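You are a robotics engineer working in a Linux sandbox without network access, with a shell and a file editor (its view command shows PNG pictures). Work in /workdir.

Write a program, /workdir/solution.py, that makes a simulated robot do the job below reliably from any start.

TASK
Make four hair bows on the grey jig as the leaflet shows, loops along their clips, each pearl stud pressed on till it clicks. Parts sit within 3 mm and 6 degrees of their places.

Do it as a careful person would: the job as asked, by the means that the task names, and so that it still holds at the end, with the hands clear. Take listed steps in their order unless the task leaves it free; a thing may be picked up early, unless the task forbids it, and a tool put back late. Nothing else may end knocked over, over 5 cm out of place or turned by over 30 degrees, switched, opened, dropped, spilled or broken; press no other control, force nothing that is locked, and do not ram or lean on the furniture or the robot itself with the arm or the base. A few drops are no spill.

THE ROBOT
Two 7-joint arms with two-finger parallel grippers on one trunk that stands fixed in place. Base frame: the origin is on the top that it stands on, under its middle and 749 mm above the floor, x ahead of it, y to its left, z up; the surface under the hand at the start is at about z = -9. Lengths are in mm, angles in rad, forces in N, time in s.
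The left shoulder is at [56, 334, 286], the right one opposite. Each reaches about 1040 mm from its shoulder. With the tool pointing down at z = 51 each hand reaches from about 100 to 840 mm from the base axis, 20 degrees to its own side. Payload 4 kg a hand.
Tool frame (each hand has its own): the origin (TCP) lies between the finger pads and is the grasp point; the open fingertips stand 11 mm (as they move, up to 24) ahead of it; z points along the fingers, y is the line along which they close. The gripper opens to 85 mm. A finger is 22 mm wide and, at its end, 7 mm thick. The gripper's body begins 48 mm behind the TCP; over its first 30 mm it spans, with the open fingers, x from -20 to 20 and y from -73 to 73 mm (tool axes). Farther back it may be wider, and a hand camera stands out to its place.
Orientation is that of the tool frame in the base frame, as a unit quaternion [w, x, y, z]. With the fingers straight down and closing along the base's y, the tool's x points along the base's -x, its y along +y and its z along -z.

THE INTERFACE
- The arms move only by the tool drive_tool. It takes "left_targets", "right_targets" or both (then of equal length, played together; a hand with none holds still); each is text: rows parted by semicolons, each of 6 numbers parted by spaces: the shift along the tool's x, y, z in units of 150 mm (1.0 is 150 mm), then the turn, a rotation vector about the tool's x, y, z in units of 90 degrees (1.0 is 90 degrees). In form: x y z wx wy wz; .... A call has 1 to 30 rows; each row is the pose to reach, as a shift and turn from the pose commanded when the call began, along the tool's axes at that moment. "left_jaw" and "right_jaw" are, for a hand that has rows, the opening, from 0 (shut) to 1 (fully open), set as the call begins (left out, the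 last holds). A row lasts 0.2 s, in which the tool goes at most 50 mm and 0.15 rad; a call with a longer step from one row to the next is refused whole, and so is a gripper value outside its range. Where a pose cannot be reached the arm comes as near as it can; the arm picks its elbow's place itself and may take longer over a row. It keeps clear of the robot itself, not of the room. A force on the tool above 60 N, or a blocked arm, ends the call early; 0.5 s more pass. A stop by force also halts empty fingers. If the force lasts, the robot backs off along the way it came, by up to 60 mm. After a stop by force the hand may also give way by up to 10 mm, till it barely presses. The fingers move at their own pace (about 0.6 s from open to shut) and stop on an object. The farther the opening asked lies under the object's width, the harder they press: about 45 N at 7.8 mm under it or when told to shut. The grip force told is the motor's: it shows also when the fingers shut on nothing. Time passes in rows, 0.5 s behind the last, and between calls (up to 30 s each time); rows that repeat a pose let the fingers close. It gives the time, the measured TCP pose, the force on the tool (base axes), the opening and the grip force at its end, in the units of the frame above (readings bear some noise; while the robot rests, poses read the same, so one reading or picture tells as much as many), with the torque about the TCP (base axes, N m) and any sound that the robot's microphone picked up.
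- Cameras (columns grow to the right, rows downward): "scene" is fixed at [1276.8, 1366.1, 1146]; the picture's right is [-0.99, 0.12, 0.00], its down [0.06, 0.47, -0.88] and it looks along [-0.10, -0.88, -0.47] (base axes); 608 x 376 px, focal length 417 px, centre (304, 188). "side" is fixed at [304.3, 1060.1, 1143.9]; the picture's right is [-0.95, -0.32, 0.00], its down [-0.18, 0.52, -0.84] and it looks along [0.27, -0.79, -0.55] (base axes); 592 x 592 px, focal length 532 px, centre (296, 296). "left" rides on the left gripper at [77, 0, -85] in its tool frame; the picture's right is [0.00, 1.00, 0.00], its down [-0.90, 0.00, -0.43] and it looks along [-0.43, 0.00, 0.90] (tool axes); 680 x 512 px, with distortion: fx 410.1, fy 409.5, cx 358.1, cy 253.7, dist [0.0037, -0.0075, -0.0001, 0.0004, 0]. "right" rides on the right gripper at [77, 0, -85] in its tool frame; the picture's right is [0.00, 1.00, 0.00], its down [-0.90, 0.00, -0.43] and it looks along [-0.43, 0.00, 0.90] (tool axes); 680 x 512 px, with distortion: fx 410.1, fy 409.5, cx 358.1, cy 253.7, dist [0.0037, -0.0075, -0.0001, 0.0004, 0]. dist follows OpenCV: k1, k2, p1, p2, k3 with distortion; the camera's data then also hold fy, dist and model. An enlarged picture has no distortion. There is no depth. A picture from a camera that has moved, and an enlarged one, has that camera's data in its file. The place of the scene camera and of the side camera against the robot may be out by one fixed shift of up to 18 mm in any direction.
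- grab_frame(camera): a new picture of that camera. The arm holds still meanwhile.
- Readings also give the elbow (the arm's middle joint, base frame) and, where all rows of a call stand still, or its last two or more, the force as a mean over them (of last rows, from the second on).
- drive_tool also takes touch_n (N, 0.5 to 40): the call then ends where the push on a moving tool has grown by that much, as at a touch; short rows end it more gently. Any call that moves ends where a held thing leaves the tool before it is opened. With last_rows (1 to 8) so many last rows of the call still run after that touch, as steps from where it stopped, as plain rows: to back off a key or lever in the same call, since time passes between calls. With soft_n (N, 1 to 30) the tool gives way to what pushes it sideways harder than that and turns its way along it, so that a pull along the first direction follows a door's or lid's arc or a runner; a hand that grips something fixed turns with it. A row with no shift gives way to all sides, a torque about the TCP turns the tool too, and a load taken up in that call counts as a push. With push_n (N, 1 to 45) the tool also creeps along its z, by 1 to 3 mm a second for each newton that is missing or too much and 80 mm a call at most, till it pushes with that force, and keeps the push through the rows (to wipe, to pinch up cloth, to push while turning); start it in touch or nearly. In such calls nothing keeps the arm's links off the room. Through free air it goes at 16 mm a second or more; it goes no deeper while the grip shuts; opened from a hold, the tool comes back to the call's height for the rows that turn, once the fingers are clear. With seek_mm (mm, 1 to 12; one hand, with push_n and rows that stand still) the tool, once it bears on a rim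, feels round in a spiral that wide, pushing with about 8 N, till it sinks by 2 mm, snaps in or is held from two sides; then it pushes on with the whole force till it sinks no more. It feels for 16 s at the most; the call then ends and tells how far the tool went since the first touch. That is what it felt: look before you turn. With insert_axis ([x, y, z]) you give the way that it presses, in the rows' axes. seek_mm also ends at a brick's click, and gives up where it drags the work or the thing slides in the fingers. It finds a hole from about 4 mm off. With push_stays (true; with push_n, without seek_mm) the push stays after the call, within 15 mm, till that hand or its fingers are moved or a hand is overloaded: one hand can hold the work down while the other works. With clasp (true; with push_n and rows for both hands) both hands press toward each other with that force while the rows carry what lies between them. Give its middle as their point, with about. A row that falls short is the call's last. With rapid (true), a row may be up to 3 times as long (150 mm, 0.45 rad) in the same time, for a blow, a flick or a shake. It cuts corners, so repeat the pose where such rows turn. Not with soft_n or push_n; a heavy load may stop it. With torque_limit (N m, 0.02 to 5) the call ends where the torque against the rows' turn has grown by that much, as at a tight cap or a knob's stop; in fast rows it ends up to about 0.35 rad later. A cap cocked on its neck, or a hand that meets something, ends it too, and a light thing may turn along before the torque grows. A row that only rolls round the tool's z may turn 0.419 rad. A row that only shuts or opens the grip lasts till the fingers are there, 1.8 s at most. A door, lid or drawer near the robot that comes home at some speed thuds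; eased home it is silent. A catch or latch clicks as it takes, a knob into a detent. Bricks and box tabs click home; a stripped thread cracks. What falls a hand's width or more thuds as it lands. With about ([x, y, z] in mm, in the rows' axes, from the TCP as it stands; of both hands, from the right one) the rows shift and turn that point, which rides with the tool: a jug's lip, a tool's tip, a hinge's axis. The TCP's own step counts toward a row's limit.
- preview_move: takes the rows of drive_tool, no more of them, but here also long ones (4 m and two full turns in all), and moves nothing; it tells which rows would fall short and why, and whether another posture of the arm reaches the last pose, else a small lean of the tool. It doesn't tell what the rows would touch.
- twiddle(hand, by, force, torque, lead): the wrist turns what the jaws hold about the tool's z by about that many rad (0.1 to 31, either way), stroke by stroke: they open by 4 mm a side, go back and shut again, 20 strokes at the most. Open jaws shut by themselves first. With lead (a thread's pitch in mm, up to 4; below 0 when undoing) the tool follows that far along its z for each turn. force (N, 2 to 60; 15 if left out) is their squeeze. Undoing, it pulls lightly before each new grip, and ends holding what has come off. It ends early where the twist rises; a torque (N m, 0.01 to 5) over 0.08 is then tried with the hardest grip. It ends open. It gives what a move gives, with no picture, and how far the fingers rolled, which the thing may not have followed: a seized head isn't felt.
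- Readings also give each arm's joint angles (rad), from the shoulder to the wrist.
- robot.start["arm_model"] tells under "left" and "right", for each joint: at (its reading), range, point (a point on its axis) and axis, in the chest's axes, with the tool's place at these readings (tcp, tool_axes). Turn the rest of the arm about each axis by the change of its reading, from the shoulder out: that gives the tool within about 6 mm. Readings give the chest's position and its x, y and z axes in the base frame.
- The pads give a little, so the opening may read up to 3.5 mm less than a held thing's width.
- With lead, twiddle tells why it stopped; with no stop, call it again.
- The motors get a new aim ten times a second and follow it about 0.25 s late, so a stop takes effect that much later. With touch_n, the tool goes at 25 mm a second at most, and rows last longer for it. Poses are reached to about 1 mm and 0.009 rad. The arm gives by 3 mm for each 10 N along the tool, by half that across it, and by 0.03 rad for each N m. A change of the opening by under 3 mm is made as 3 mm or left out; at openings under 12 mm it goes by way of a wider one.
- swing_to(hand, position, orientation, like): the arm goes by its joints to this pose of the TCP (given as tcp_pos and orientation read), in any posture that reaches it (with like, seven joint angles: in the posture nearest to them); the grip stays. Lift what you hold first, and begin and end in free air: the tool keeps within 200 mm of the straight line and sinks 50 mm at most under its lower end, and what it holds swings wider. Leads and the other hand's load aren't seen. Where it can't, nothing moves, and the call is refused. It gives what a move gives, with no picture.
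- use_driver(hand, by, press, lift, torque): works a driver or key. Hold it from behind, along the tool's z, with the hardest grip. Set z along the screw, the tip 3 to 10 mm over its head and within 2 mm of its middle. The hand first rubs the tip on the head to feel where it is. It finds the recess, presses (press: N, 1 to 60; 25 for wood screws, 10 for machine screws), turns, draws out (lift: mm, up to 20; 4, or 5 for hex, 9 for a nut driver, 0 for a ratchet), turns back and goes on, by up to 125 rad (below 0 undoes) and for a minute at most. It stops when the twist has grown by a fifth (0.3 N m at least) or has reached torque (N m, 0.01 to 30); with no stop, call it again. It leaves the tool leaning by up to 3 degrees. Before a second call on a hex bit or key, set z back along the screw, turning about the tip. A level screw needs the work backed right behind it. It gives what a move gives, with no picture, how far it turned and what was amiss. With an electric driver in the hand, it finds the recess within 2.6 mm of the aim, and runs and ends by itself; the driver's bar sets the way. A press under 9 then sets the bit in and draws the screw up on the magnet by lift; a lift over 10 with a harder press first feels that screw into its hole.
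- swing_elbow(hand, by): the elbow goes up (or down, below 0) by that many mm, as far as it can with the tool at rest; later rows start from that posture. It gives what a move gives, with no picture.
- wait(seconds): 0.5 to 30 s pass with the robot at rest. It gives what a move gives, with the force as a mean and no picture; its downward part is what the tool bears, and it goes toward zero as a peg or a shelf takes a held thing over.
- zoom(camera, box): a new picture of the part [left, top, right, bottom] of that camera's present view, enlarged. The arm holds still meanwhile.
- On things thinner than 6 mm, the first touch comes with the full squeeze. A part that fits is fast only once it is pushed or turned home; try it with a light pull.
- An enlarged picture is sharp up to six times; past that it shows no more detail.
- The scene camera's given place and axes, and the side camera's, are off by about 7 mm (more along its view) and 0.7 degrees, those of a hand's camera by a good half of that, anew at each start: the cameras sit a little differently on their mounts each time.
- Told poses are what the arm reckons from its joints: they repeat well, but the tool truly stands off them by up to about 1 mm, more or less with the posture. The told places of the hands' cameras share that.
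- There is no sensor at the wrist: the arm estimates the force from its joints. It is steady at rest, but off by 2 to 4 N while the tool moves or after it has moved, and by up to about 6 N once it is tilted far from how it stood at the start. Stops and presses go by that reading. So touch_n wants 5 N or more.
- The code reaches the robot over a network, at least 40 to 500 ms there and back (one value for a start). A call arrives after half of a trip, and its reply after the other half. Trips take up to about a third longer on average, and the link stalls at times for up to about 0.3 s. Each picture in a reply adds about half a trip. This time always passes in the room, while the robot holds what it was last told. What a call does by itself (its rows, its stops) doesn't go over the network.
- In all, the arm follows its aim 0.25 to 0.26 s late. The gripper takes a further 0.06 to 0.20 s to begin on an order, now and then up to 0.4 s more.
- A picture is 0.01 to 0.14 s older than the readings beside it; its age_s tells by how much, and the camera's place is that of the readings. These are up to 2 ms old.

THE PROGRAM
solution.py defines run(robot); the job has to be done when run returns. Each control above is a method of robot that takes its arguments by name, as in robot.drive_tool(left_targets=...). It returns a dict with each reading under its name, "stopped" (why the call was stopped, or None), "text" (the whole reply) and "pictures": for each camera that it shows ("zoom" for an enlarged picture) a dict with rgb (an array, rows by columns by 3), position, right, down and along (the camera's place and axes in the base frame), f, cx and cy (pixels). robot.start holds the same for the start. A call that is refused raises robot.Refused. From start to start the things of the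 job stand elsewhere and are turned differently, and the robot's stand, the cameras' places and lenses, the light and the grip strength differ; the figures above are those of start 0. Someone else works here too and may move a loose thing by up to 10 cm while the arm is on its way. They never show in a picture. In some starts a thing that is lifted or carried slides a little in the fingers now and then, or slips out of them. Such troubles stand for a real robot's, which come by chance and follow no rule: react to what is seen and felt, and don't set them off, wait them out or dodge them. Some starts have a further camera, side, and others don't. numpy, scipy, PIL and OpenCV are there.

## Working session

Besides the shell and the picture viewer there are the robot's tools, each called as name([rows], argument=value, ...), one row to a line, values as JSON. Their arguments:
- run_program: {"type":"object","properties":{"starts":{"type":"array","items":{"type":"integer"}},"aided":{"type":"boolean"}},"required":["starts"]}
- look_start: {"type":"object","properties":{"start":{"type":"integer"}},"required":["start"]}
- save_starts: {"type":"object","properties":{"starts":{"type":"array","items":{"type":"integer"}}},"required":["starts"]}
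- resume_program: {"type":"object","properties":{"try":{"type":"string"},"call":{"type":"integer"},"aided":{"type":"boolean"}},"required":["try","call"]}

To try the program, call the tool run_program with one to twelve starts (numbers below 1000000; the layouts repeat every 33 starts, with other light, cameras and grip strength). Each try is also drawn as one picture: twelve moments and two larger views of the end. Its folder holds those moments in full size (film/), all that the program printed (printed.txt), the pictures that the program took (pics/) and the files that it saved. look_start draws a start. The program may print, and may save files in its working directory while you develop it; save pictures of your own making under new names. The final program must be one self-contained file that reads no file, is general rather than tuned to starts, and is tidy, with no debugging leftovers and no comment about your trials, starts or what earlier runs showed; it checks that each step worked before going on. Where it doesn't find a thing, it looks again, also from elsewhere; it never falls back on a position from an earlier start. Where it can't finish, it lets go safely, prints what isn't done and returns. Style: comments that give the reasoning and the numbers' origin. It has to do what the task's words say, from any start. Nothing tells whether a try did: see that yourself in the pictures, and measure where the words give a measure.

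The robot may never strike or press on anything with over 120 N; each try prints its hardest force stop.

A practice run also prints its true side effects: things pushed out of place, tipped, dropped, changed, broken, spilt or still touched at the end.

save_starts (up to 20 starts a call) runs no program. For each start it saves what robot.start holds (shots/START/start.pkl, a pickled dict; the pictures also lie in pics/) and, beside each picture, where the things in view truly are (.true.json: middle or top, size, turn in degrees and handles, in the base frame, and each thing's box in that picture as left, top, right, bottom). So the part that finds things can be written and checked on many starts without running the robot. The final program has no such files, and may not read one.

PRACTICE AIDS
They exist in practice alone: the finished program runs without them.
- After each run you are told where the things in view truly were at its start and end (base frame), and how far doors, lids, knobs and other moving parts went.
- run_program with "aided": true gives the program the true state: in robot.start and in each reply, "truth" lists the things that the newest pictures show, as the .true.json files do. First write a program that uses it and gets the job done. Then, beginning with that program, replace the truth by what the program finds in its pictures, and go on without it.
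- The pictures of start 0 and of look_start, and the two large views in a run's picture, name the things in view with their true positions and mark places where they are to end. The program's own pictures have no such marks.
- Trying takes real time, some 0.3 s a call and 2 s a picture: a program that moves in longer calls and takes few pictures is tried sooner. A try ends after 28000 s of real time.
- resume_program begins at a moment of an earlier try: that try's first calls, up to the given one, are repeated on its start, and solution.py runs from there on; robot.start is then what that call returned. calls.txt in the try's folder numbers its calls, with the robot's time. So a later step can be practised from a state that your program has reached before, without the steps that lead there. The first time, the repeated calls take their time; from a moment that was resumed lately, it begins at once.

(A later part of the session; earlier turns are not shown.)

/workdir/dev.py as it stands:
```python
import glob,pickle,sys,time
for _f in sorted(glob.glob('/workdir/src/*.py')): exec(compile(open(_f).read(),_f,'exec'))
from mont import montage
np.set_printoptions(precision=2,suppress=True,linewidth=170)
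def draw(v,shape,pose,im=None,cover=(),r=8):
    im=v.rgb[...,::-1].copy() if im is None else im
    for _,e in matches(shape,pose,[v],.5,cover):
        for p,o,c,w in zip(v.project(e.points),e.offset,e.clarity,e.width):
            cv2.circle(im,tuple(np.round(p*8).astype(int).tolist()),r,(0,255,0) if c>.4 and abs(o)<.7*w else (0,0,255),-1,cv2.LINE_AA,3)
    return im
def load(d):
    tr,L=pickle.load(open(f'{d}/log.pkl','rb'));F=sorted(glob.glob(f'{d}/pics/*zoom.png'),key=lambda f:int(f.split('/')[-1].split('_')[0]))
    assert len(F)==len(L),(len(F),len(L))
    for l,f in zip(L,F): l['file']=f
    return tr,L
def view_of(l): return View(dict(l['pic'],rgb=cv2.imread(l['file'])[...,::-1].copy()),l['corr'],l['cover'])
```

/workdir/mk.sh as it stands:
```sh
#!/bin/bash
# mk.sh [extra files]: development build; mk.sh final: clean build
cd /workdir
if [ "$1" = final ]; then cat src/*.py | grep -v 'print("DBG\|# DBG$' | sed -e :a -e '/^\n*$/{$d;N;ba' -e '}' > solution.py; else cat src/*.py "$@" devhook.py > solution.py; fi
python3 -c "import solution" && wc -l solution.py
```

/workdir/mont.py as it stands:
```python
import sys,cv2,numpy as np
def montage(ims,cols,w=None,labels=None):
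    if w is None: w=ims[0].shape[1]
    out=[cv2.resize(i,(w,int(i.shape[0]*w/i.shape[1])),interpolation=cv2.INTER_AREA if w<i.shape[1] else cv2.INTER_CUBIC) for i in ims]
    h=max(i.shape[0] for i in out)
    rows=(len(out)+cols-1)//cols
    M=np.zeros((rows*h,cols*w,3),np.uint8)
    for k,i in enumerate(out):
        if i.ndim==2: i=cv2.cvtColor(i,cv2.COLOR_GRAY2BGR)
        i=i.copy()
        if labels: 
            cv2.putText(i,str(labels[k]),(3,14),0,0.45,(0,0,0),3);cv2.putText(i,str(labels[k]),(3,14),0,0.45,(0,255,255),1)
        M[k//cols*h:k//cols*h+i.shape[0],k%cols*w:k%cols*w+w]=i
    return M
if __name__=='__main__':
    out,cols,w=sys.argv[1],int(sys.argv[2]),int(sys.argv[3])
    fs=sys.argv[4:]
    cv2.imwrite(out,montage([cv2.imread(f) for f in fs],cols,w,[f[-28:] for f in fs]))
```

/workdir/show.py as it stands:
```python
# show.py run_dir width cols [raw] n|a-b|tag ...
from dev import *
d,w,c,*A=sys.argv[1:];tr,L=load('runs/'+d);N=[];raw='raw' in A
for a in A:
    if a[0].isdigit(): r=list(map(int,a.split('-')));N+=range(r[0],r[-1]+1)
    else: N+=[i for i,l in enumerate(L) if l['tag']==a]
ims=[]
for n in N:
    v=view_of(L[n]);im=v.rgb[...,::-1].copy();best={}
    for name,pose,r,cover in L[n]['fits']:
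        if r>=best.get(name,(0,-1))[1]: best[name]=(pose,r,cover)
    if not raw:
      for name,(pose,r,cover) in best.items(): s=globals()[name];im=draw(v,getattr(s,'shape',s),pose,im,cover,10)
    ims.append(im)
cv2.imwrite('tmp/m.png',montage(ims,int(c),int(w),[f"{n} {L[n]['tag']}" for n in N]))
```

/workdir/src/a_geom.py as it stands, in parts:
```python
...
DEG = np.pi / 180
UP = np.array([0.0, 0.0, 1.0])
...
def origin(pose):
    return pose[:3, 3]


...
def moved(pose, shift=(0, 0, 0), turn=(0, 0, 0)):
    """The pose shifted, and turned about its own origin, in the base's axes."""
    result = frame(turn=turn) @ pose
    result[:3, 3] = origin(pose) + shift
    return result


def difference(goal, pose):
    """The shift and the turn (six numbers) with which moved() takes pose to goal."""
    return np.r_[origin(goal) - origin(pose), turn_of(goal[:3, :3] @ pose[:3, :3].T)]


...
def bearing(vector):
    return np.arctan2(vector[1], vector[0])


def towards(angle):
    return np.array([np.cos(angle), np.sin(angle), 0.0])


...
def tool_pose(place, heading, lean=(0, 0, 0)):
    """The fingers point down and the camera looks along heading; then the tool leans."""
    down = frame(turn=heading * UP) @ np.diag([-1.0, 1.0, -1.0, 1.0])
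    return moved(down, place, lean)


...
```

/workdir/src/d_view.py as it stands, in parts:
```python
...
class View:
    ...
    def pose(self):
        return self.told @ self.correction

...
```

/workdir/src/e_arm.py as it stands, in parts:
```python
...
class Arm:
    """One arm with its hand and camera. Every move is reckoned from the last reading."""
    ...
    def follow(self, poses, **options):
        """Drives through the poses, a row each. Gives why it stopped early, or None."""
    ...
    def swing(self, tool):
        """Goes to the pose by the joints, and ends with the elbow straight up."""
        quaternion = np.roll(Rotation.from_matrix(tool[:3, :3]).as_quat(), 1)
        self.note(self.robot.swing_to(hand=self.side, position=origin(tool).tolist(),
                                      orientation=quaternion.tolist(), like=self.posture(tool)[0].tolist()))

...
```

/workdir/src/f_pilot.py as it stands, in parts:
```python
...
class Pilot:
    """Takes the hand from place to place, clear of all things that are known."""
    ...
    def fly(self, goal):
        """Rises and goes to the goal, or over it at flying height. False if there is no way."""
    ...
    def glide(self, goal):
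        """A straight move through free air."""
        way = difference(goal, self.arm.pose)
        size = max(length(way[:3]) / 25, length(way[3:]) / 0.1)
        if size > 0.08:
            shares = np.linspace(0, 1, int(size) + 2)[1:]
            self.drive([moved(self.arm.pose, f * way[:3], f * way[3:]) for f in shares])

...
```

```bash
cd /workdir && grep -v ' cand \| conf \| spot ' runs/010_start19/log.txt | cut -c1-220 | sed -n '1,200p'
```

```text
   7.7 #-1 swing [-0.26  0.46  0.49  1.38 -0.21  1.36 -2.39] [-1.04  0.21  0.02  1.44 -0.01  1.5   0.01] 
  17.2 #-1 swing [ 0.8   0.36 -0.02  1.12  0.01  1.66  2.33] [ 0.82  0.36  0.02  1.12 -0.01  1.67  0.01] 
  43.2 #6 swing [ 0.96  0.74  0.57  1.26 -0.57  1.38 -0.92] [ 0.67  0.7   0.    1.24 -0.21  1.28 -1.17] 
  45.0 #7 cal [0.76 0.66 0.66 0.71 0.65 0.76] [419.28  73.03   9.71] [-6.39 -1.3   4.43]
  51.4 #8 read 0.9572923883674415 [-0.42 -0.67 -1.13]
  51.4 #8 colours [0.04 0.25]
  51.4 #8 leaflet {'large loop': [[192.5, 71.0, 117.0], [53.0, 89.5, 146.0], [103.5, 66.5, 127.5], [160.0, 39.0, 43.0]], 'small loop': [[196.0, 193.5, 169.0], [203.5, 99.0, 39.0], [56.0, 144.0, 56.5], [190.0, 152.0, 20.0
  61.4 #18 new small loop [304. 218.   6.]
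  61.4 #18 new small loop [361. 245.   6.]
  61.4 #18 new small loop [217. 142.   5.]
  61.4 #18 new small loop [260. 180.   5.]
  73.0 #28 new stud [138. 237.   9.]
  73.0 #28 new stud [146. 192.   9.]
  73.0 #28 new stud [243. 269.  10.]
  73.0 #28 new stud [285. 272.  10.]
  83.3 #30 swing [ 0.71  0.45 -0.52  1.51 -0.25  0.84  0.36] [ 1.02  0.4  -0.04  1.52 -0.54  0.92  0.58] 
 107.2 #44 new large loop [ 484. -184.    6.]
 107.2 #44 new large loop [ 526. -144.    6.]
 107.2 #44 new clip [ 467. -296.   -1.]
 119.2 #58 new large loop [610. -64.   5.]
 119.2 #58 new large loop [ 568. -105.    5.]
 119.2 #58 new clip [ 663. -197.   18.]
 119.2 #58 new clip [ 693. -151.   17.]
 119.2 #58 new clip [ 608. -232.   15.]
 119.2 #58 ==== clip 0
 128.3 #60 measure clip [ 690.89 -150.39   -0.11] [-2.75 -0.13  3.99 -0.    0.01 -0.01] [6.18 0.68 0.7  0.49]
 130.4 #60 grasp [ 690.59 -150.76   40.12] -170 [ 0.52 -0.44  0.  ] 14.5 [ 0.36  1.02  0.24  0.9  -0.22  1.24  0.02]
 135.4 #61 above [-1.5  -0.08  0.  ] 0.86
 142.6 #61 shut 4.4 67.9
 149.5 #63 site 0 [ 0.01 -0.56 -0.  ] -0.0 0.82
 151.3 #64 load [ 0.28 -0.22 -0.14 -0.    0.02  0.01] 0.86 4.4
 158.5 #64 hover [ 0.8  -0.27  0.68  0.   -0.01 -0.01] -83 [-1.1  -0.11  0.  ]
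 160.2 #64 down 2.02 [-0.3   0.33 -2.02  0.   -0.   -0.01] [ 1.4 -0.5 -0.2] 4.4
 166.5 #66 measure clip [443.19 137.17  13.64] [-0.24 -0.    1.92 -0.03 -0.01 -0.01] [19.93  1.95  0.8   0.55]
 166.5 #66 misfit [3.95 1.96] []
 166.5 #66 ==== clip 1
 172.4 #68 measure clip [ 605.4  -232.55   -3.82] [-2.11 -0.25  1.71 -0.04  0.02  0.01] [2.47 3.71 0.65 0.3 ]
 174.7 #68 grasp [ 605.79 -230.76   37.4 ] -150 [-0.22 -3.36  0.  ] 14.5 [ 0.31  0.75  0.21  1.47 -0.16  0.88  0.46]
 177.3 #69 above [-0.45  0.32  0.  ] 0.58
 188.1 #69 shut 4.4 67.7
 196.4 #71 site 1 [-0.1  -0.55  0.14] 0.14 0.72
 198.2 #72 load [-0.33  0.08 -1.06  0.   -0.01 -0.02] 0.81 4.4
 205.5 #72 hover [ 0.68  0.23 -0.23  0.   -0.   -0.01] -69 [ 6.29  2.48 -0.  ]
 207.9 #72 down -0.37 [ 0.58 -0.37  0.37 -0.   -0.    0.  ] [0.7 0.  0.9] 4.4
 214.2 #74 measure clip [487.62  77.53  11.66] [-0.19  0.68  2.18 -0.01 -0.01  0.  ] [17.95  0.67  0.66  0.12]
 214.2 #74 misfit [2.23 0.69] []
 214.2 #74 ==== clip 2
 220.5 #76 measure clip [ 661.74 -197.15    1.54] [-1.6  -0.    4.58 -0.   -0.01  0.  ] [7.83 0.59 0.86 0.84]
 222.7 #76 grasp [ 661.37 -196.97   41.77] -162 [-0.26 -0.53  0.  ] 14.5 [ 0.33  0.92  0.24  1.12 -0.2   1.12  0.21]
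 224.8 #77 above [-0.18 -0.05  0.  ] 0.88
 229.3 #77 shut 4.4 67.8
 235.4 #79 site 2 [-0.2  -0.2   0.38] 0.38 0.82
 237.2 #80 load [-0.13  0.01  0.07 -0.    0.    0.  ] 0.82 4.4
 240.9 #80 hover [-0.09  0.22  0.33 -0.    0.   -0.  ] -173 [-0.02  0.35  0.  ]
 243.3 #80 down -0.73 [ 0.31  0.12  0.73 -0.    0.   -0.  ] [2.  1.3 0.2] 4.4
 249.9 #82 measure clip [395.12   7.87   9.5 ] [ 0.25  0.05  0.14 -0.01 -0.01 -0.01] [15.79  0.63  0.86  0.91]
 249.9 #82 misfit [0.6 0.7] []
 249.9 #82 ==== clip 3
 257.0 #84 measure clip [ 484.46 -286.61    0.3 ] [-1.02 -0.52  1.69 -0.    0.    0.02] [ 6.59 88.87  0.66  0.87]
 257.0 #84 The clip for bow 4: the fingers can't get at it
 257.0 #84 ==== clip 3
 260.8 #86 measure clip [ 484.18 -286.71   -0.6 ] [-0.29 -0.1  -0.9  -0.01  0.02  0.  ] [ 5.69 87.38  0.66  0.84]
 260.8 #86 The clip for bow 4: the fingers can't get at it
 260.8 #86 ==== clip 3
 264.6 #88 measure clip [ 484.44 -286.5     1.23] [ 0.26  0.22  1.82  0.01 -0.01  0.  ] [ 7.51 88.32  0.64  0.84]
 264.6 #88 The clip for bow 4: the fingers can't get at it
 264.6 #88 ==== large loop 0
 264.6 #88 colours [0.03 0.26]
 270.0 #89 swing [ 0.74  0.73  0.52  1.58 -0.43  0.95 -0.73] [ 0.43  0.68  0.01  1.56 -0.02  0.9  -1.06] 
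 271.5 #90 measure large loop [ 567.62 -105.22    2.23] [-0.56 -0.67  2.02 -0.01 -0.    0.  ] [8.52 0.19 0.85 0.74]
 273.5 #90 grasp [ 567.53 -105.22   28.28] 143 [ 0.01 -0.19  0.  ] 25 [ 0.43  0.78  0.03  1.4  -0.02  0.96 -1.05]
 279.0 #91 above [ 0.09 -0.09  0.  ] 0.83
 282.8 #91 The large loop for bow 1: the hand touched something on its way down
 282.8 #91 ==== large loop 0
 282.8 #91 colours [0.03 0.26]
 287.6 #93 measure large loop [ 567.5  -104.93    1.66] [-0.21  0.38 -0.58  0.    0.    0.03] [7.95 0.17 0.84 0.73]
 289.6 #93 grasp [ 567.44 -104.97   27.71] 145 [ 0.08 -0.15  0.  ] 25 [ 0.43  0.78  0.03  1.4  -0.03  0.96 -1.01]
 294.2 #94 above [-0.48 -0.17  0.01] 0.82
 296.2 #94 The large loop for bow 1: the hand touched something on its way down
 296.2 #94 ==== large loop 0
 296.2 #94 colours [0.03 0.26]
 301.2 #96 measure large loop [ 567.66 -104.96    2.24] [ 0.64  0.14  0.57 -0.   -0.    0.07] [8.53 0.28 0.86 0.75]
 303.3 #96 grasp [ 567.53 -104.96   28.29] 149 [ 0.   -0.28  0.  ] 25 [ 0.43  0.78  0.03  1.41 -0.02  0.95 -0.94]
 307.9 #97 above [-0.38  0.   -0.  ] 0.84
 313.7 #97 shut 14.4 40.8
 320.3 #99 site 0 [ 0.08  0.29 -1.12] -1.12 0.6
 322.1 #100 load [ 0.9   0.04  0.53  0.    0.   -0.01] 0.2 14.4
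 322.1 #100 The large loop for bow 1: it doesn't sit in the fingers as it should
 322.1 #102 [1, 1, 1, 0]
 322.1 #102 cpu 40.172014952
```

```bash
cd /workdir && python3 show.py 010_start19 400 4 90 91 94 97 100 83 84 66 68 74 71 72
```

```text
(no output)
```

View /workdir/tmp/m.png

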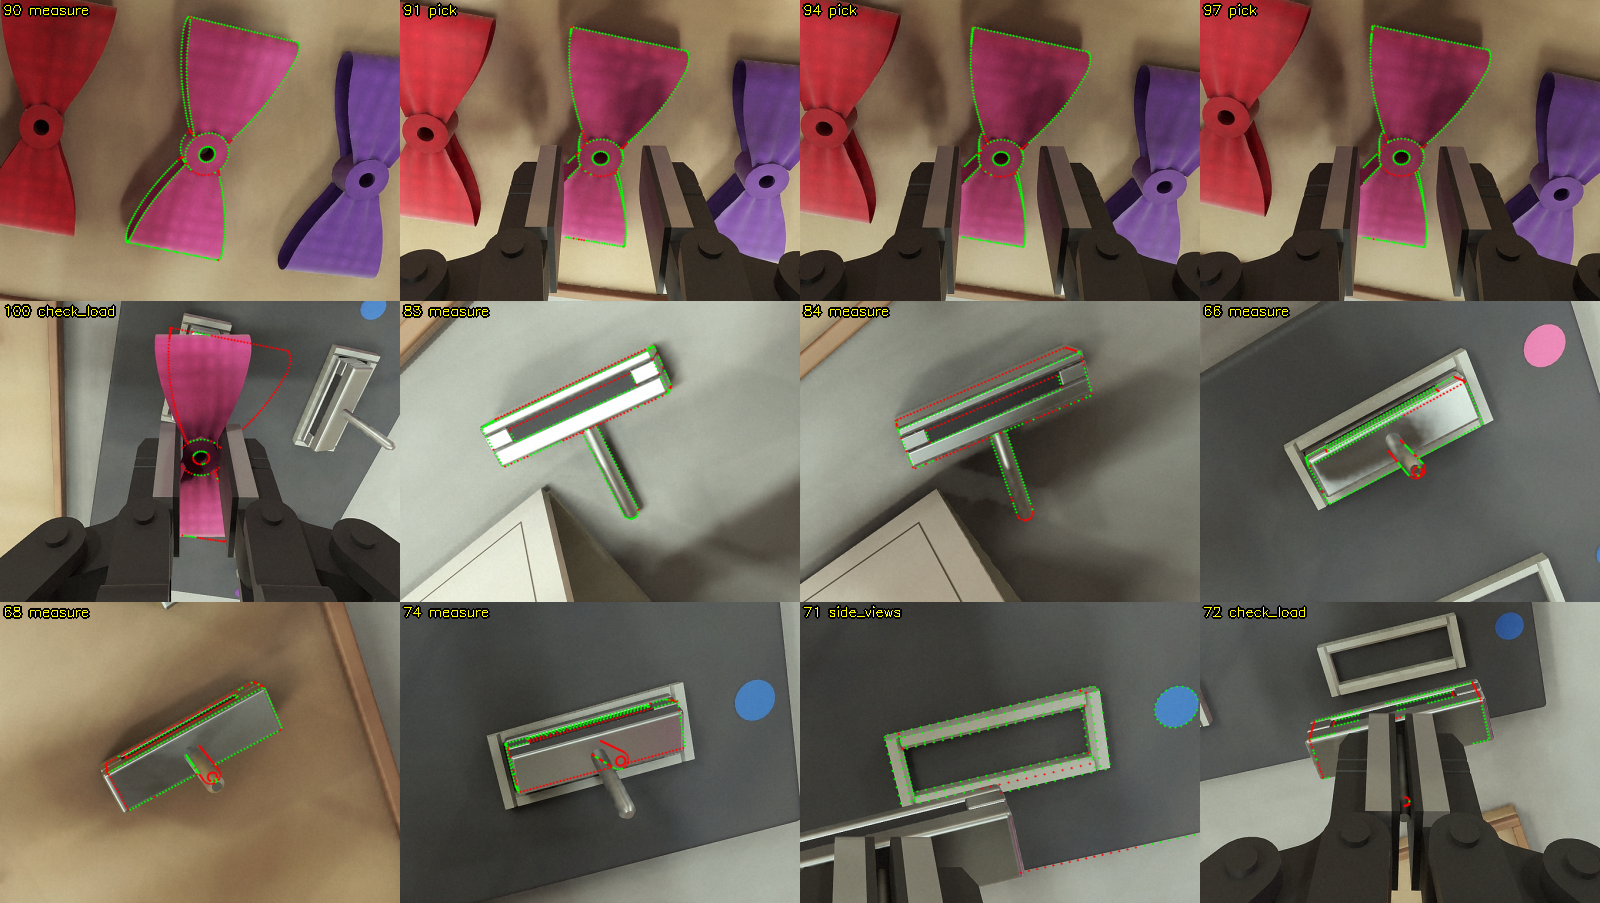

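```bash
cd /workdir && python3 show.py 010_start19 520 3 65 66 67 68 73 74 && python3 -c "
from dev import *
tr,L=load('runs/010_start19')
for n in (58,66,68,74,102):
    print(n,[ (t) for t in L[n]['truth'] if 'clip' in str(t)][:4] if L[n]['truth'] else None)
for n in (65,66,67,68,73,74): print(n,L[n]['pic']['position'],L[n]['pic'].get('age_s'),L[n]['t'],L[n]['tool'][:3,3])
" | cut -c1-900
```

```text
58 [{'name': 'bow clip', 'centre': [466.0, -297.0, 1.0], 'size': [50.0, 14.0, 41.0], 'yaw': -62.0, 'tilt': 90, 'foot_top_z': [-6.0, 8.0]}, {'name': 'bow clip', 'centre': [606.0, -231.0, 22.0], 'size': [50.0, 14.0, 41.0], 'yaw': 134.0, 'tilt': 0, 'foot_top_z': [2.0, 43.0]}, {'name': 'bow clip', 'centre': [661.0, -198.0, 22.0], 'size': [50.0, 14.0, 41.0], 'yaw': 48.0, 'tilt': 0, 'foot_top_z': [2.0, 43.0]}, {'name': 'bow clip', 'centre': [690.0, -151.0, 22.0], 'size': [50.0, 14.0, 41.0], 'yaw': 130.0, 'tilt': 0, 'foot_top_z': [2.0, 43.0]}]
66 [{'name': 'bow clip', 'centre': [466.0, -297.0, 1.0], 'size': [50.0, 14.0, 41.0], 'yaw': -62.0, 'tilt': 90, 'foot_top_z': [-6.0, 8.0]}, {'name': 'bow clip', 'centre': [606.0, -231.0, 22.0], 'size': [50.0, 14.0, 41.0], 'yaw': 134.0, 'tilt': 0, 'foot_top_z': [2.0, 43.0]}, {'name': 'bow clip', 'centre': [661.0, -198.0, 22.0], 'size': [50.0, 14.0, 41.0], 'yaw': 48.0, 'tilt': 0, 'foot_top_z': [2.0, 43.0]}, {'name': 'bow clip', 'centre': [443.0, 137.0, 30.0], 'size': [50.0, 14.0, 41.0], 'yaw': -144.0, 'tilt': 0, 'foot_top_z': [10.0, 51.0]}]
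68 [{'name': 'bow clip', 'centre': [466.0, -297.0, 1.0], 'size': [50.0, 14.0, 41.0], 'yaw': -62.0, 'tilt': 90, 'foot_top_z': [-6.0, 8.0]}, {'name': 'bow clip', 'centre': [606.0, -231.0, 22.0], 'size': [50.0, 14.0, 41.0], 'yaw': 134.0, 'tilt': 0, 'foot_top_z': [2.0, 43.0]}, {'name': 'bow clip', 'centre': [661.0, -198.0, 22.0], 'size': [50.0, 14.0, 41.0], 'yaw': 48.0, 'tilt': 0, 'foot_top_z': [2.0, 43.0]}, {'name': 'bow clip', 'centre': [443.0, 137.0, 30.0], 'size': [50.0, 14.0, 41.0], 'yaw': -144.0, 'tilt': 0, 'foot_top_z': [10.0, 51.0]}]
74 [{'name': 'bow clip', 'centre': [466.0, -297.0, 1.0], 'size': [50.0, 14.0, 41.0], 'yaw': -62.0, 'tilt': 90, 'foot_top_z': [-6.0, 8.0]}, {'name': 'bow clip', 'centre': [491.0, 72.0, 31.0], 'size': [50.0, 14.0, 41.0], 'yaw': -144.0, 'tilt': 24, 'foot_top_z': [10.0, 53.0]}, {'name': 'bow clip', 'centre': [661.0, -198.0, 22.0], 'size': [50.0, 14.0, 41.0], 'yaw': 48.0, 'tilt': 0, 'foot_top_z': [2.0, 43.0]}, {'name': 'bow clip', 'centre': [443.0, 137.0, 30.0], 'size': [50.0, 14.0, 41.0], 'yaw': -144.0, 'tilt': 0, 'foot_top_z': [10.0, 51.0]}]
102 [{'name': 'bow clip', 'centre': [466.0, -297.0, 1.0], 'size': [50.0, 14.0, 41.0], 'yaw': -62.0, 'tilt': 90, 'foot_top_z': [-6.0, 8.0]}, {'name': 'bow clip', 'centre': [491.0, 72.0, 31.0], 'size': [50.0, 14.0, 41.0], 'yaw': -144.0, 'tilt': 24, 'foot_top_z': [10.0, 53.0]}, {'name': 'bow clip', 'centre': [395.0, 7.0, 30.0], 'size': [50.0, 14.0, 41.0], 'yaw': 36.0, 'tilt': 0, 'foot_top_z': [10.0, 51.0]}, {'name': 'bow clip', 'centre': [443.0, 137.0, 30.0], 'size': [50.0, 14.0, 41.0], 'yaw': -144.0, 'tilt': 0, 'foot_top_z': [10.0, 51.0]}]
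65 [472.3 190.4 216.2] 0.027 164.7 [480.63 112.92 132.53]
66 [402.2 182.7 216.4] 0.038 166.5 [411.17 105.08 132.92]
67 [ 664.1 -250.9  200.1] 0.042 170.6 [ 588.88 -271.15  116.4 ]
68 [ 646.4 -182.2  198.4] 0.05 172.4 [ 571.16 -202.48  114.72]
73 [511.7 112.1 219.2] 0.047 212.4 [535.46  50.4  125.91]
74 [445.9  87.3 218.2] 0.051 214.2 [468.77  25.18 124.97]
```

View /workdir/tmp/m.png

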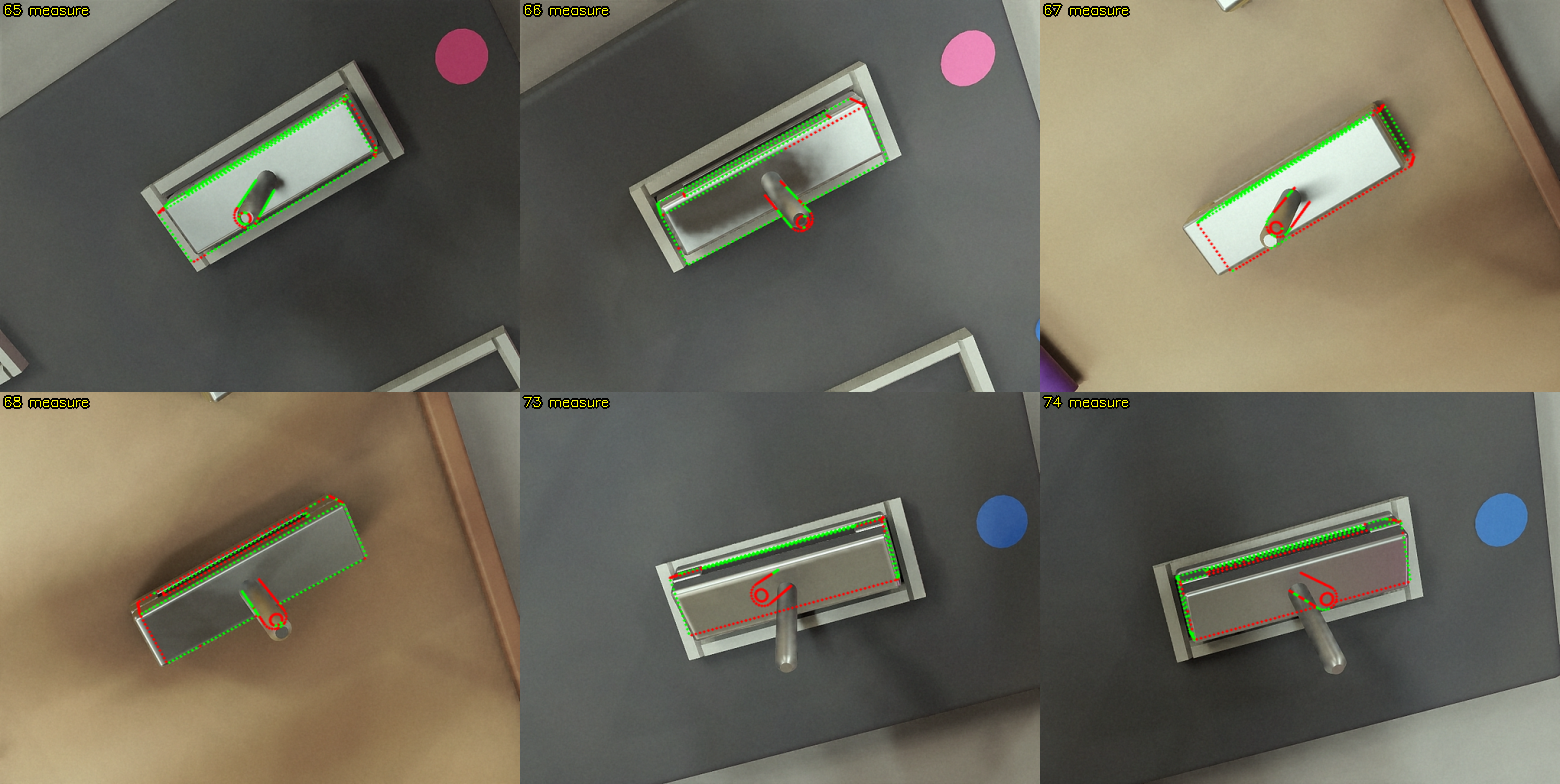

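```bash
cd /workdir && grep -v ' cand \| conf \| spot \| new \| swing ' runs/010_start12/log.txt | cut -c1-200 | sed -n '4,70p'; echo; grep  'measure\|site\|load\|shut\|down\|above' runs/010_start48/log.txt | cut -c1-170; python3 - <<'E'
from dev import *
tr,L=load('runs/010_start12')
print({k:v for k,v in L[70]['pic'].items()})
print(set(t['name'] for t in tr))
E
```

```text
  52.2 #8 leaflet {'large loop': [[92.5, 55.5, 115.0], [148.5, 40.0, 41.5], [176.0, 66.5, 108.0], [51.0, 74.0, 137.0]], 'small loop': [[52.5, 117.0, 59.0], [174.5, 136.5, 29.0], [188.5, 171.5, 168.5],
 156.2 #64 ==== clip 0
 164.1 #66 measure clip [ 709.71 -213.23   -1.49] [-1.03 -1.4  -1.57 -0.03  0.02 -0.01] [7.03 0.69 0.75 0.72]
 166.2 #66 grasp [ 709.9  -212.79   38.74] -170 [-0.63  0.28  0.  ] 14.5 [ 0.08  1.06 -0.28  0.83  0.26  1.29 -0.12]
 168.3 #67 above [0.24 0.24 0.  ] 0.79
 172.9 #67 shut 4.4 52.0
 180.6 #69 site 0 [-0.4  -0.41 -0.1 ] -0.1 0.83
 182.4 #70 load [-0.42  0.17 -0.67  0.    0.01 -0.  ] 0.8 4.4
 185.2 #70 hover [ 0.07 -0.12  0.2   0.    0.   -0.  ] -172 [-0.15  0.8   0.  ]
 187.6 #70 down -0.4 [ 0.47  0.08  0.4   0.    0.   -0.  ] [-0.4  0.6 -0.6] 4.4
 194.2 #72 measure clip [350.52 -81.08   5.39] [-0.04 -0.63 -1.6  -0.02  0.02 -0.  ] [13.91  1.62  0.82  0.6 ]
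 194.2 #72 misfit [2.24 1.63] []
 194.2 #72 ==== clip 1
 200.6 #74 measure clip [ 658.25 -393.67   -1.59] [-1.29 -0.44 -1.06 -0.03  0.02 -0.  ] [6.92 0.79 0.81 0.73]
 202.7 #74 grasp [ 658.49 -393.17   38.64] 171 [-0.71  0.35  0.  ] 14.5 [-0.2   0.9  -0.19  1.17  0.18  1.09 -0.17]
 205.1 #75 above [ 0.02  0.24 -0.  ] 0.78
 210.4 #75 shut 4.4 52.1
 217.2 #77 site 1 [-0.45 -0.05  0.64] 0.64 0.75
 219.0 #78 load [-0.7  -0.02 -0.47  0.    0.02  0.  ] 0.8 4.4
 221.8 #78 hover [ 0.06 -0.01 -0.07  0.   -0.    0.  ] 173 [ 0.03  0.82 -0.  ]
 223.3 #78 down -1.23 [ 0.46 -0.11  1.23  0.   -0.    0.  ] [-2.   1.5  0.3] 4.4
 229.8 #80 measure clip [410.5  -33.     6.45] [ 0.39 -0.18 -0.44 -0.    0.   -0.01] [14.97  0.53  0.86  0.83]
 229.8 #80 misfit [1.69 1.17] []
 229.8 #80 ==== clip 2
 236.2 #82 measure clip [ 532.55 -486.04  -10.06] [-1.79 -0.38 -1.06 -0.    0.02 -0.02] [-1.54  0.97  0.73  0.68]
 238.4 #82 grasp [ 533.17 -485.75   30.17] 163 [-0.41  0.88  0.  ] 14.5 [-0.41  0.7  -0.14  1.6   0.13  0.87 -0.08]
 243.0 #83 above [-0.09 -0.08  0.  ] 0.83
 254.2 #83 shut 4.4 52.1
 262.1 #85 site 2 [0.23 0.42 0.96] 0.96 0.7
 264.0 #86 load [-0.01 -0.04 -0.86  0.   -0.02 -0.03] 0.62 4.4
 267.7 #86 hover [ 0.28 -0.07 -0.16 -0.    0.   -0.  ] -173 [ 0.1  -0.98  0.  ]
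 269.4 #86 down 2.96 [-0.72 -1.07 -2.96 -0.    0.   -0.  ] [-0.3 -0.3  0.5] 4.4
 275.3 #88 site 2 [-0.59 -0.11 -1.21] -0.25 0.81
 277.2 #89 load [ 0.03 -0.   -0.34  0.   -0.02 -0.02] 0.61 4.4
 284.7 #89 hover [-0.42  0.16  0.57 -0.   -0.   -0.01] -175 [ 0.19 -1.84  0.  ]
 286.4 #89 down 4.03 [-1.12 -0.34 -4.03 -0.   -0.   -0.01] [ 0.4 -0.1 -1.8] 4.4
 292.2 #91 site 2 [ 0.45 -0.02  0.78] 0.53 0.73
 294.1 #92 load [-0.04 -0.03 -0.26  0.   -0.02 -0.01] 0.65 4.4
 296.9 #92 hover [-0.1  -0.15  0.25  0.    0.    0.01] -175 [ 0.29 -2.98  0.  ]
 298.6 #92 down 3.85 [-1.19 -0.45 -3.85  0.    0.    0.01] [-0.1  0.3 -0.1] 4.4
 304.5 #94 site 2 [-0.36 -0.03 -1.  ] -0.46 0.8
 306.3 #95 load [-0.67  0.31 -0.86  0.    0.02  0.01] 0.87 4.4
 313.8 #95 hover [ 0.3   0.56 -0.05 -0.   -0.    0.  ] -175 [ 0.16 -2.13  0.  ]
 316.2 #95 down 0.85 [ 1.1   0.07 -0.85  0.    0.   -0.  ] [ 0.9  1.3 -1.9] 4.4
 322.7 #97 measure clip [ 481.83 -124.44    7.66] [ 0.26 -0.53 -0.21 -0.02  0.02 -0.  ] [16.18  1.54  0.87  0.76]
 322.7 #97 misfit [1.17 1.54] []
 322.7 #97 ==== clip 3
 328.5 #99 measure clip [ 754.63 -347.7     0.85] [-0.17  0.37  1.2   0.   -0.02  0.  ] [9.37 1.21 0.77 0.81]
 330.7 #99 grasp [ 753.81 -347.94   41.07] 173 [ 0.35 -1.16  0.  ] 14.5 [-0.06  1.13 -0.11  0.64  0.1   1.36 -0.12]
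 334.7 #100 above [ 0.02 -0.36 -0.  ] 0.73
 344.1 #100 shut 4.4 52.0
 345.7 #100 !! drive_tool stopped in row 4 (right hand): the held thing left the tool; the commanded pose is now the measured one
 345.7 #100 The clip for bow 4: stopped in row 4 (right hand): the held thing left the tool; the commanded pose is now the measured one
 359.1 #107 ==== clip 3
 366.3 #109 measure clip [ 753.74 -347.61   -1.13] [-0.96 -1.04 -1.43 -0.01  0.01 -0.  ] [7.39 0.86 0.79 0.54]
 368.4 #109 grasp [ 753.14 -347.63   39.1 ] 173 [ 0.03 -0.86  0.  ] 14.5 [-0.03  1.13 -0.02  0.64  0.02  1.36 -0.09]
 371.6 #110 above [-0.13  0.54 -0.  ] 0.8
 378.8 #110 shut 4.4 51.8
 386.5 #112 site 3 [ 0.03 -0.04  0.45] 0.45 0.78
 388.4 #113 load [-0.92  0.2  -0.4   0.   -0.01  0.01] 0.81 4.4
 391.2 #113 hover [-0.16  0.02 -0.52  0.   -0.   -0.  ] 174 [-0.07 -0.42  0.  ]
 392.7 #113 down -0.98 [ 0.24 -0.08  0.98  0.   -0.   -0.  ] [-1.6 -0.2  2.3] 4.4
 399.6 #115 measure clip [ 423.07 -171.33    6.14] [ 0.36 -0.25 -0.83 -0.01  0.01 -0.  ] [14.66  0.8   0.86  0.78]
 399.6 #115 misfit [1.82 0.8 ] []
 399.6 #115 ==== large loop 0
 399.6 #115 colours [0.01 0.26]
 406.4 #117 measure large loop [ 594.13 -329.52   -0.  ] [-0.85  0.25  0.65 -0.02 -0.   -0.  ] [8.52 0.45 0.8  0.64]

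 194.1 #65 measure clip [ 786.69 -116.21    0.23] [0.24 1.4  0.63 0.   0.   0.01] [6.9  0.95 0.88 0.67]
 200.9 #66 above [ 0.14 -0.42  0.  ] 0.78
 207.3 #66 shut 4.4 37.6
 215.1 #68 site 0 [-0.09 -0.09 -0.45] -0.45 0.81
 217.5 #69 load [-0.43  0.08  0.03 -0.   -0.    0.  ] 0.81 4.4
 229.6 #69 down -0.99 [-0.65 -0.33  0.99  0.   -0.    0.  ] [-1.2 -1.6  3.7] 4.4
 237.7 #71 measure clip [517.14  97.29  10.8 ] [-0.3   0.1   2.92  0.01  0.01  0.01] [17.47  0.98  0.87  0.79]
 246.7 #73 measure clip [ 791.27 -184.02    0.79] [ 0.95  0.42 -0.23  0.    0.   -0.01] [7.47 1.1  0.63 0.83]
 252.2 #74 above [-0.05 -0.42  0.  ] 0.74
 257.6 #74 shut 4.4 38.3
 265.7 #76 site 1 [-0.17  0.34  0.16] 0.16 0.83
 268.1 #77 load [-0.93 -0.07 -0.05 -0.   -0.01  0.01] 0.75 4.4
 279.2 #77 down -0.38 [-0.54  0.77  0.38  0.    0.    0.  ] [ 1.  -0.9  2.5] 4.4
 289.9 #79 measure clip [567.95  39.74   8.55] [ 0.46  0.36 -0.55 -0.02 -0.02  0.01] [15.22  1.73  0.76  0.78]
 297.5 #81 measure clip [ 763.16 -234.72    1.81] [ 0.37  1.45  2.75  0.   -0.    0.01] [8.48 1.83 0.74 0.56]
 302.8 #82 above [ 0.16 -0.48 -0.  ] 0.73
 308.9 #82 shut 4.4 38.3
 317.1 #84 site 2 [-0.07  0.22  0.13] 0.13 0.85
 319.4 #85 load [-0.36 -0.1  -0.05 -0.   -0.01  0.02] 0.67 4.4
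 325.9 #85 down 0.35 [-0.45  0.12 -0.35  0.    0.    0.  ] [-1.1 -0.7  1.6] 4.4
 334.1 #87 measure clip [480.08 -36.03  10.  ] [-0.28  0.57  0.2  -0.01 -0.01 -0.  ] [16.68  0.74  0.87  0.86]
 345.6 #89 measure clip [ 614.1  -446.91   -5.05] [ 1.57 -1.07 -0.12 -0.   -0.   -0.  ] [1.62 0.12 0.82 0.58]
 352.6 #90 above [ 0.29  0.2  -0.  ] 0.81
 358.0 #90 shut 4.4 37.9
 366.4 #92 site 3 [ 0.32 -0.01  0.3 ] 0.3 0.84
 368.8 #93 load [-0.06  0.12  0.73  0.   -0.01 -0.  ] 0.8 4.4
 380.2 #93 down 0.6 [-0.29 -0.55 -0.6   0.    0.    0.  ] [ 0.6 -0.7  2.1] 4.4
 388.5 #95 measure clip [429.76  21.35   8.14] [-0.84  0.4  -2.09  0.01  0.01  0.01] [14.82  0.76  0.88  0.78]
 397.4 #97 measure large loop [ 661.38 -177.48    1.9 ] [ 1.15  0.27 -0.62 -0.   -0.03  0.  ] [8.57 0.48 0.82 0.59]
 407.9 #98 above [0.1  0.03 0.  ] 0.79
 412.7 #98 shut 14.8 20.0
 422.0 #100 site 0 [0.6  0.44 0.22] -0.23 0.82
 424.4 #101 load [ 0.12  0.   -0.06  0.   -0.   -0.01] 0.15 14.4
{'position': array([427.2, -70.5, 194.3]), 'right': array([ 0.14, -0.99, -0.  ]), 'down': array([-0.89, -0.13,  0.44]), 'along': array([-0.43, -0.06, -0.9 ]), 'f': 792.9, 'cx': 339.3, 'cy': 68.9, 'age_s': 0.018}
{'bow clip', 'bow jig', 'pearl stud', 'large ribbon loop', 'small ribbon loop'}
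```

```bash
cd /workdir && cat > x1.py <<'E'
def run(robot):
    left, arm = Arm(robot, "left"), Arm(robot, "right")
    left.swing(tool_pose(left.shoulder + 400 * towards(60 * DEG) + 80 * UP, -120 * DEG))
    pilot = Pilot(arm)
    pilot.glide(moved(arm.pose, UP * (400 - arm.pose[2, 3])))
    arm.swing(tool_pose(origin(arm.pose), bearing(arm.shoulder - origin(arm.pose))))
    def show(tag,goal): print('DBG',tag,difference(arm.pose,goal)[:3],arm.force,(arm.joints*1000).round().astype(int))
    for k,(x,y,h) in enumerate([(480,0,-135),(520,60,-100),(440,40,170),(760,-200,180)]):
        goal=tool_pose((x,y,110),h*DEG)
        pilot.fly(moved(goal,(30,0,70)));pilot.glide(moved(goal,70*UP))
        print('DBG ---- plain steps of 5')
        for i in range(4):
            arm.follow([moved(arm.pose,-5*UP)]);show('p',goal)
        if k==0: print('DBG',robot.last['text'])
        arm.follow([arm.pose]*10);show('wait',goal)
        arm.follow([arm.pose]*10);show('wait',goal)
        print('DBG ---- corrected steps of 4')
        for i in range(7):
            off=difference(goal,arm.pose)
            arm.follow([moved(arm.pose,(off[0],off[1],-4))]);show('c',goal)
        print('DBG ---- touch steps')
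        for i in range(3):
            arm.follow([moved(arm.pose,-3*UP),moved(arm.pose,-6*UP)],touch_n=7);show('t',goal)
        if k<2:
          for ax in ((.3,0,0),(0,.3,0)):
            for s in (1,-1):
              L=[]
              for i in range(9):
                arm.follow([moved(arm.pose,s*np.array(ax))]);L.append(difference(arm.pose,goal)[:3])
              print('DBG',ax,s,np.array(L).T)
E
./mk.sh x1.py
```

```text
1447 solution.py
```

run_program(starts=[19,48])

```text
start 19: the program ran to its end; ended at 173 s after 149 calls; force stops 0; side effects: none; picture: runs/011_start19/film.png
truly, at the start (base frame, mm): bow jig middle [419.0, 72.0, 4.0], turned -144.0 degrees; bow clip middle [466.0, -297.0, 1.0], turned -62.0 degrees; large ribbon loop middle [567.0, -106.0, 7.0], turned 130.0 degrees; small ribbon loop middle [261.0, 178.0, 7.0], turned 136.0 degrees; bow clip middle [606.0, -231.0, 22.0], turned 134.0 degrees; large ribbon loop middle [609.0, -66.0, 7.0], turned 132.0 degrees; small ribbon loop middle [217.0, 140.0, 7.0], turned 133.0 degrees; bow clip middle [661.0, -198.0, 22.0], turned 48.0 degrees; large ribbon loop middle [483.0, -186.0, 7.0], turned 134.0 degrees; small ribbon loop middle [362.0, 242.0, 7.0], turned -45.0 degrees; bow clip middle [690.0, -151.0, 22.0], turned 130.0 degrees; large ribbon loop middle [525.0, -146.0, 7.0], turned 136.0 degrees; small ribbon loop middle [305.0, 216.0, 7.0], turned 127.0 degrees; pearl stud middle [146.0, 191.0, 9.0], turned 23.0 degrees; pearl stud middle [138.0, 235.0, 9.0], turned -151.0 degrees; pearl stud middle [243.0, 267.0, 9.0], turned -103.0 degrees
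truly, at the end (base frame, mm): bow jig middle [419.0, 72.0, 4.0], turned -144.0 degrees; bow clip middle [466.0, -297.0, 1.0], turned -62.0 degrees; large ribbon loop middle [567.0, -106.0, 7.0], turned 130.0 degrees; small ribbon loop middle [261.0, 178.0, 7.0], turned 136.0 degrees; bow clip middle [606.0, -231.0, 22.0], turned 134.0 degrees; large ribbon loop middle [609.0, -66.0, 7.0], turned 132.0 degrees; small ribbon loop middle [217.0, 140.0, 7.0], turned 133.0 degrees; bow clip middle [661.0, -198.0, 22.0], turned 48.0 degrees; large ribbon loop middle [483.0, -186.0, 7.0], turned 134.0 degrees; small ribbon loop middle [362.0, 242.0, 7.0], turned -45.0 degrees; bow clip middle [690.0, -151.0, 22.0], turned 130.0 degrees; large ribbon loop middle [525.0, -146.0, 7.0], turned 136.0 degrees; small ribbon loop middle [305.0, 216.0, 7.0], turned 127.0 degrees; pearl stud middle [146.0, 191.0, 9.0], turned 23.0 degrees; pearl stud middle [138.0, 235.0, 9.0], turned -151.0 degrees; pearl stud middle [243.0, 267.0, 9.0], turned -103.0 degrees

start 48: the program ran to its end; ended at 214 s after 150 calls; force stops 0; side effects: none; picture: runs/011_start48/film.png
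truly, at the start (base frame, mm): bow jig middle [498.0, 30.0, 5.0], turned 41.0 degrees; bow clip middle [614.0, -446.0, 15.0], turned 30.0 degrees; large ribbon loop middle [689.0, -127.0, 8.0], turned 148.0 degrees; small ribbon loop middle [233.0, 168.0, 7.0], turned 29.0 degrees; bow clip middle [763.0, -234.0, 23.0], turned 152.0 degrees; large ribbon loop middle [717.0, -76.0, 8.0], turned 150.0 degrees; small ribbon loop middle [263.0, 77.0, 7.0], turned 142.0 degrees; bow clip middle [791.0, -183.0, 23.0], turned 150.0 degrees; large ribbon loop middle [639.0, -356.0, 0.0], turned 176.0 degrees; small ribbon loop middle [317.0, 104.0, 7.0], turned -140.0 degrees; bow clip middle [786.0, -116.0, 23.0], turned 97.0 degrees; large ribbon loop middle [661.0, -177.0, 8.0], turned 154.0 degrees; small ribbon loop middle [358.0, 209.0, 7.0], turned -131.0 degrees; pearl stud middle [331.0, 235.0, 10.0], turned 59.0 degrees; pearl stud middle [449.0, 224.0, 2.0], turned 60.0 degrees; pearl stud middle [211.0, 118.0, 10.0], turned -123.0 degrees
truly, at the end (base frame, mm): bow jig middle [498.0, 30.0, 5.0], turned 41.0 degrees; bow clip middle [614.0, -446.0, 15.0], turned 30.0 degrees; large ribbon loop middle [689.0, -127.0, 8.0], turned 148.0 degrees; small ribbon loop middle [233.0, 168.0, 7.0], turned 29.0 degrees; bow clip middle [763.0, -234.0, 23.0], turned 152.0 degrees; large ribbon loop middle [717.0, -76.0, 8.0], turned 150.0 degrees; small ribbon loop middle [263.0, 77.0, 7.0], turned 142.0 degrees; bow clip middle [791.0, -183.0, 23.0], turned 150.0 degrees; large ribbon loop middle [639.0, -356.0, 0.0], turned 176.0 degrees; small ribbon loop middle [317.0, 104.0, 7.0], turned -140.0 degrees; bow clip middle [786.0, -116.0, 23.0], turned 97.0 degrees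; large ribbon loop middle [661.0, -177.0, 8.0], turned 154.0 degrees; small ribbon loop middle [358.0, 209.0, 7.0], turned -131.0 degrees; pearl stud middle [331.0, 235.0, 10.0], turned 59.0 degrees; pearl stud middle [449.0, 224.0, 2.0], turned 60.0 degrees; pearl stud middle [211.0, 118.0, 10.0], turned -123.0 degrees
```

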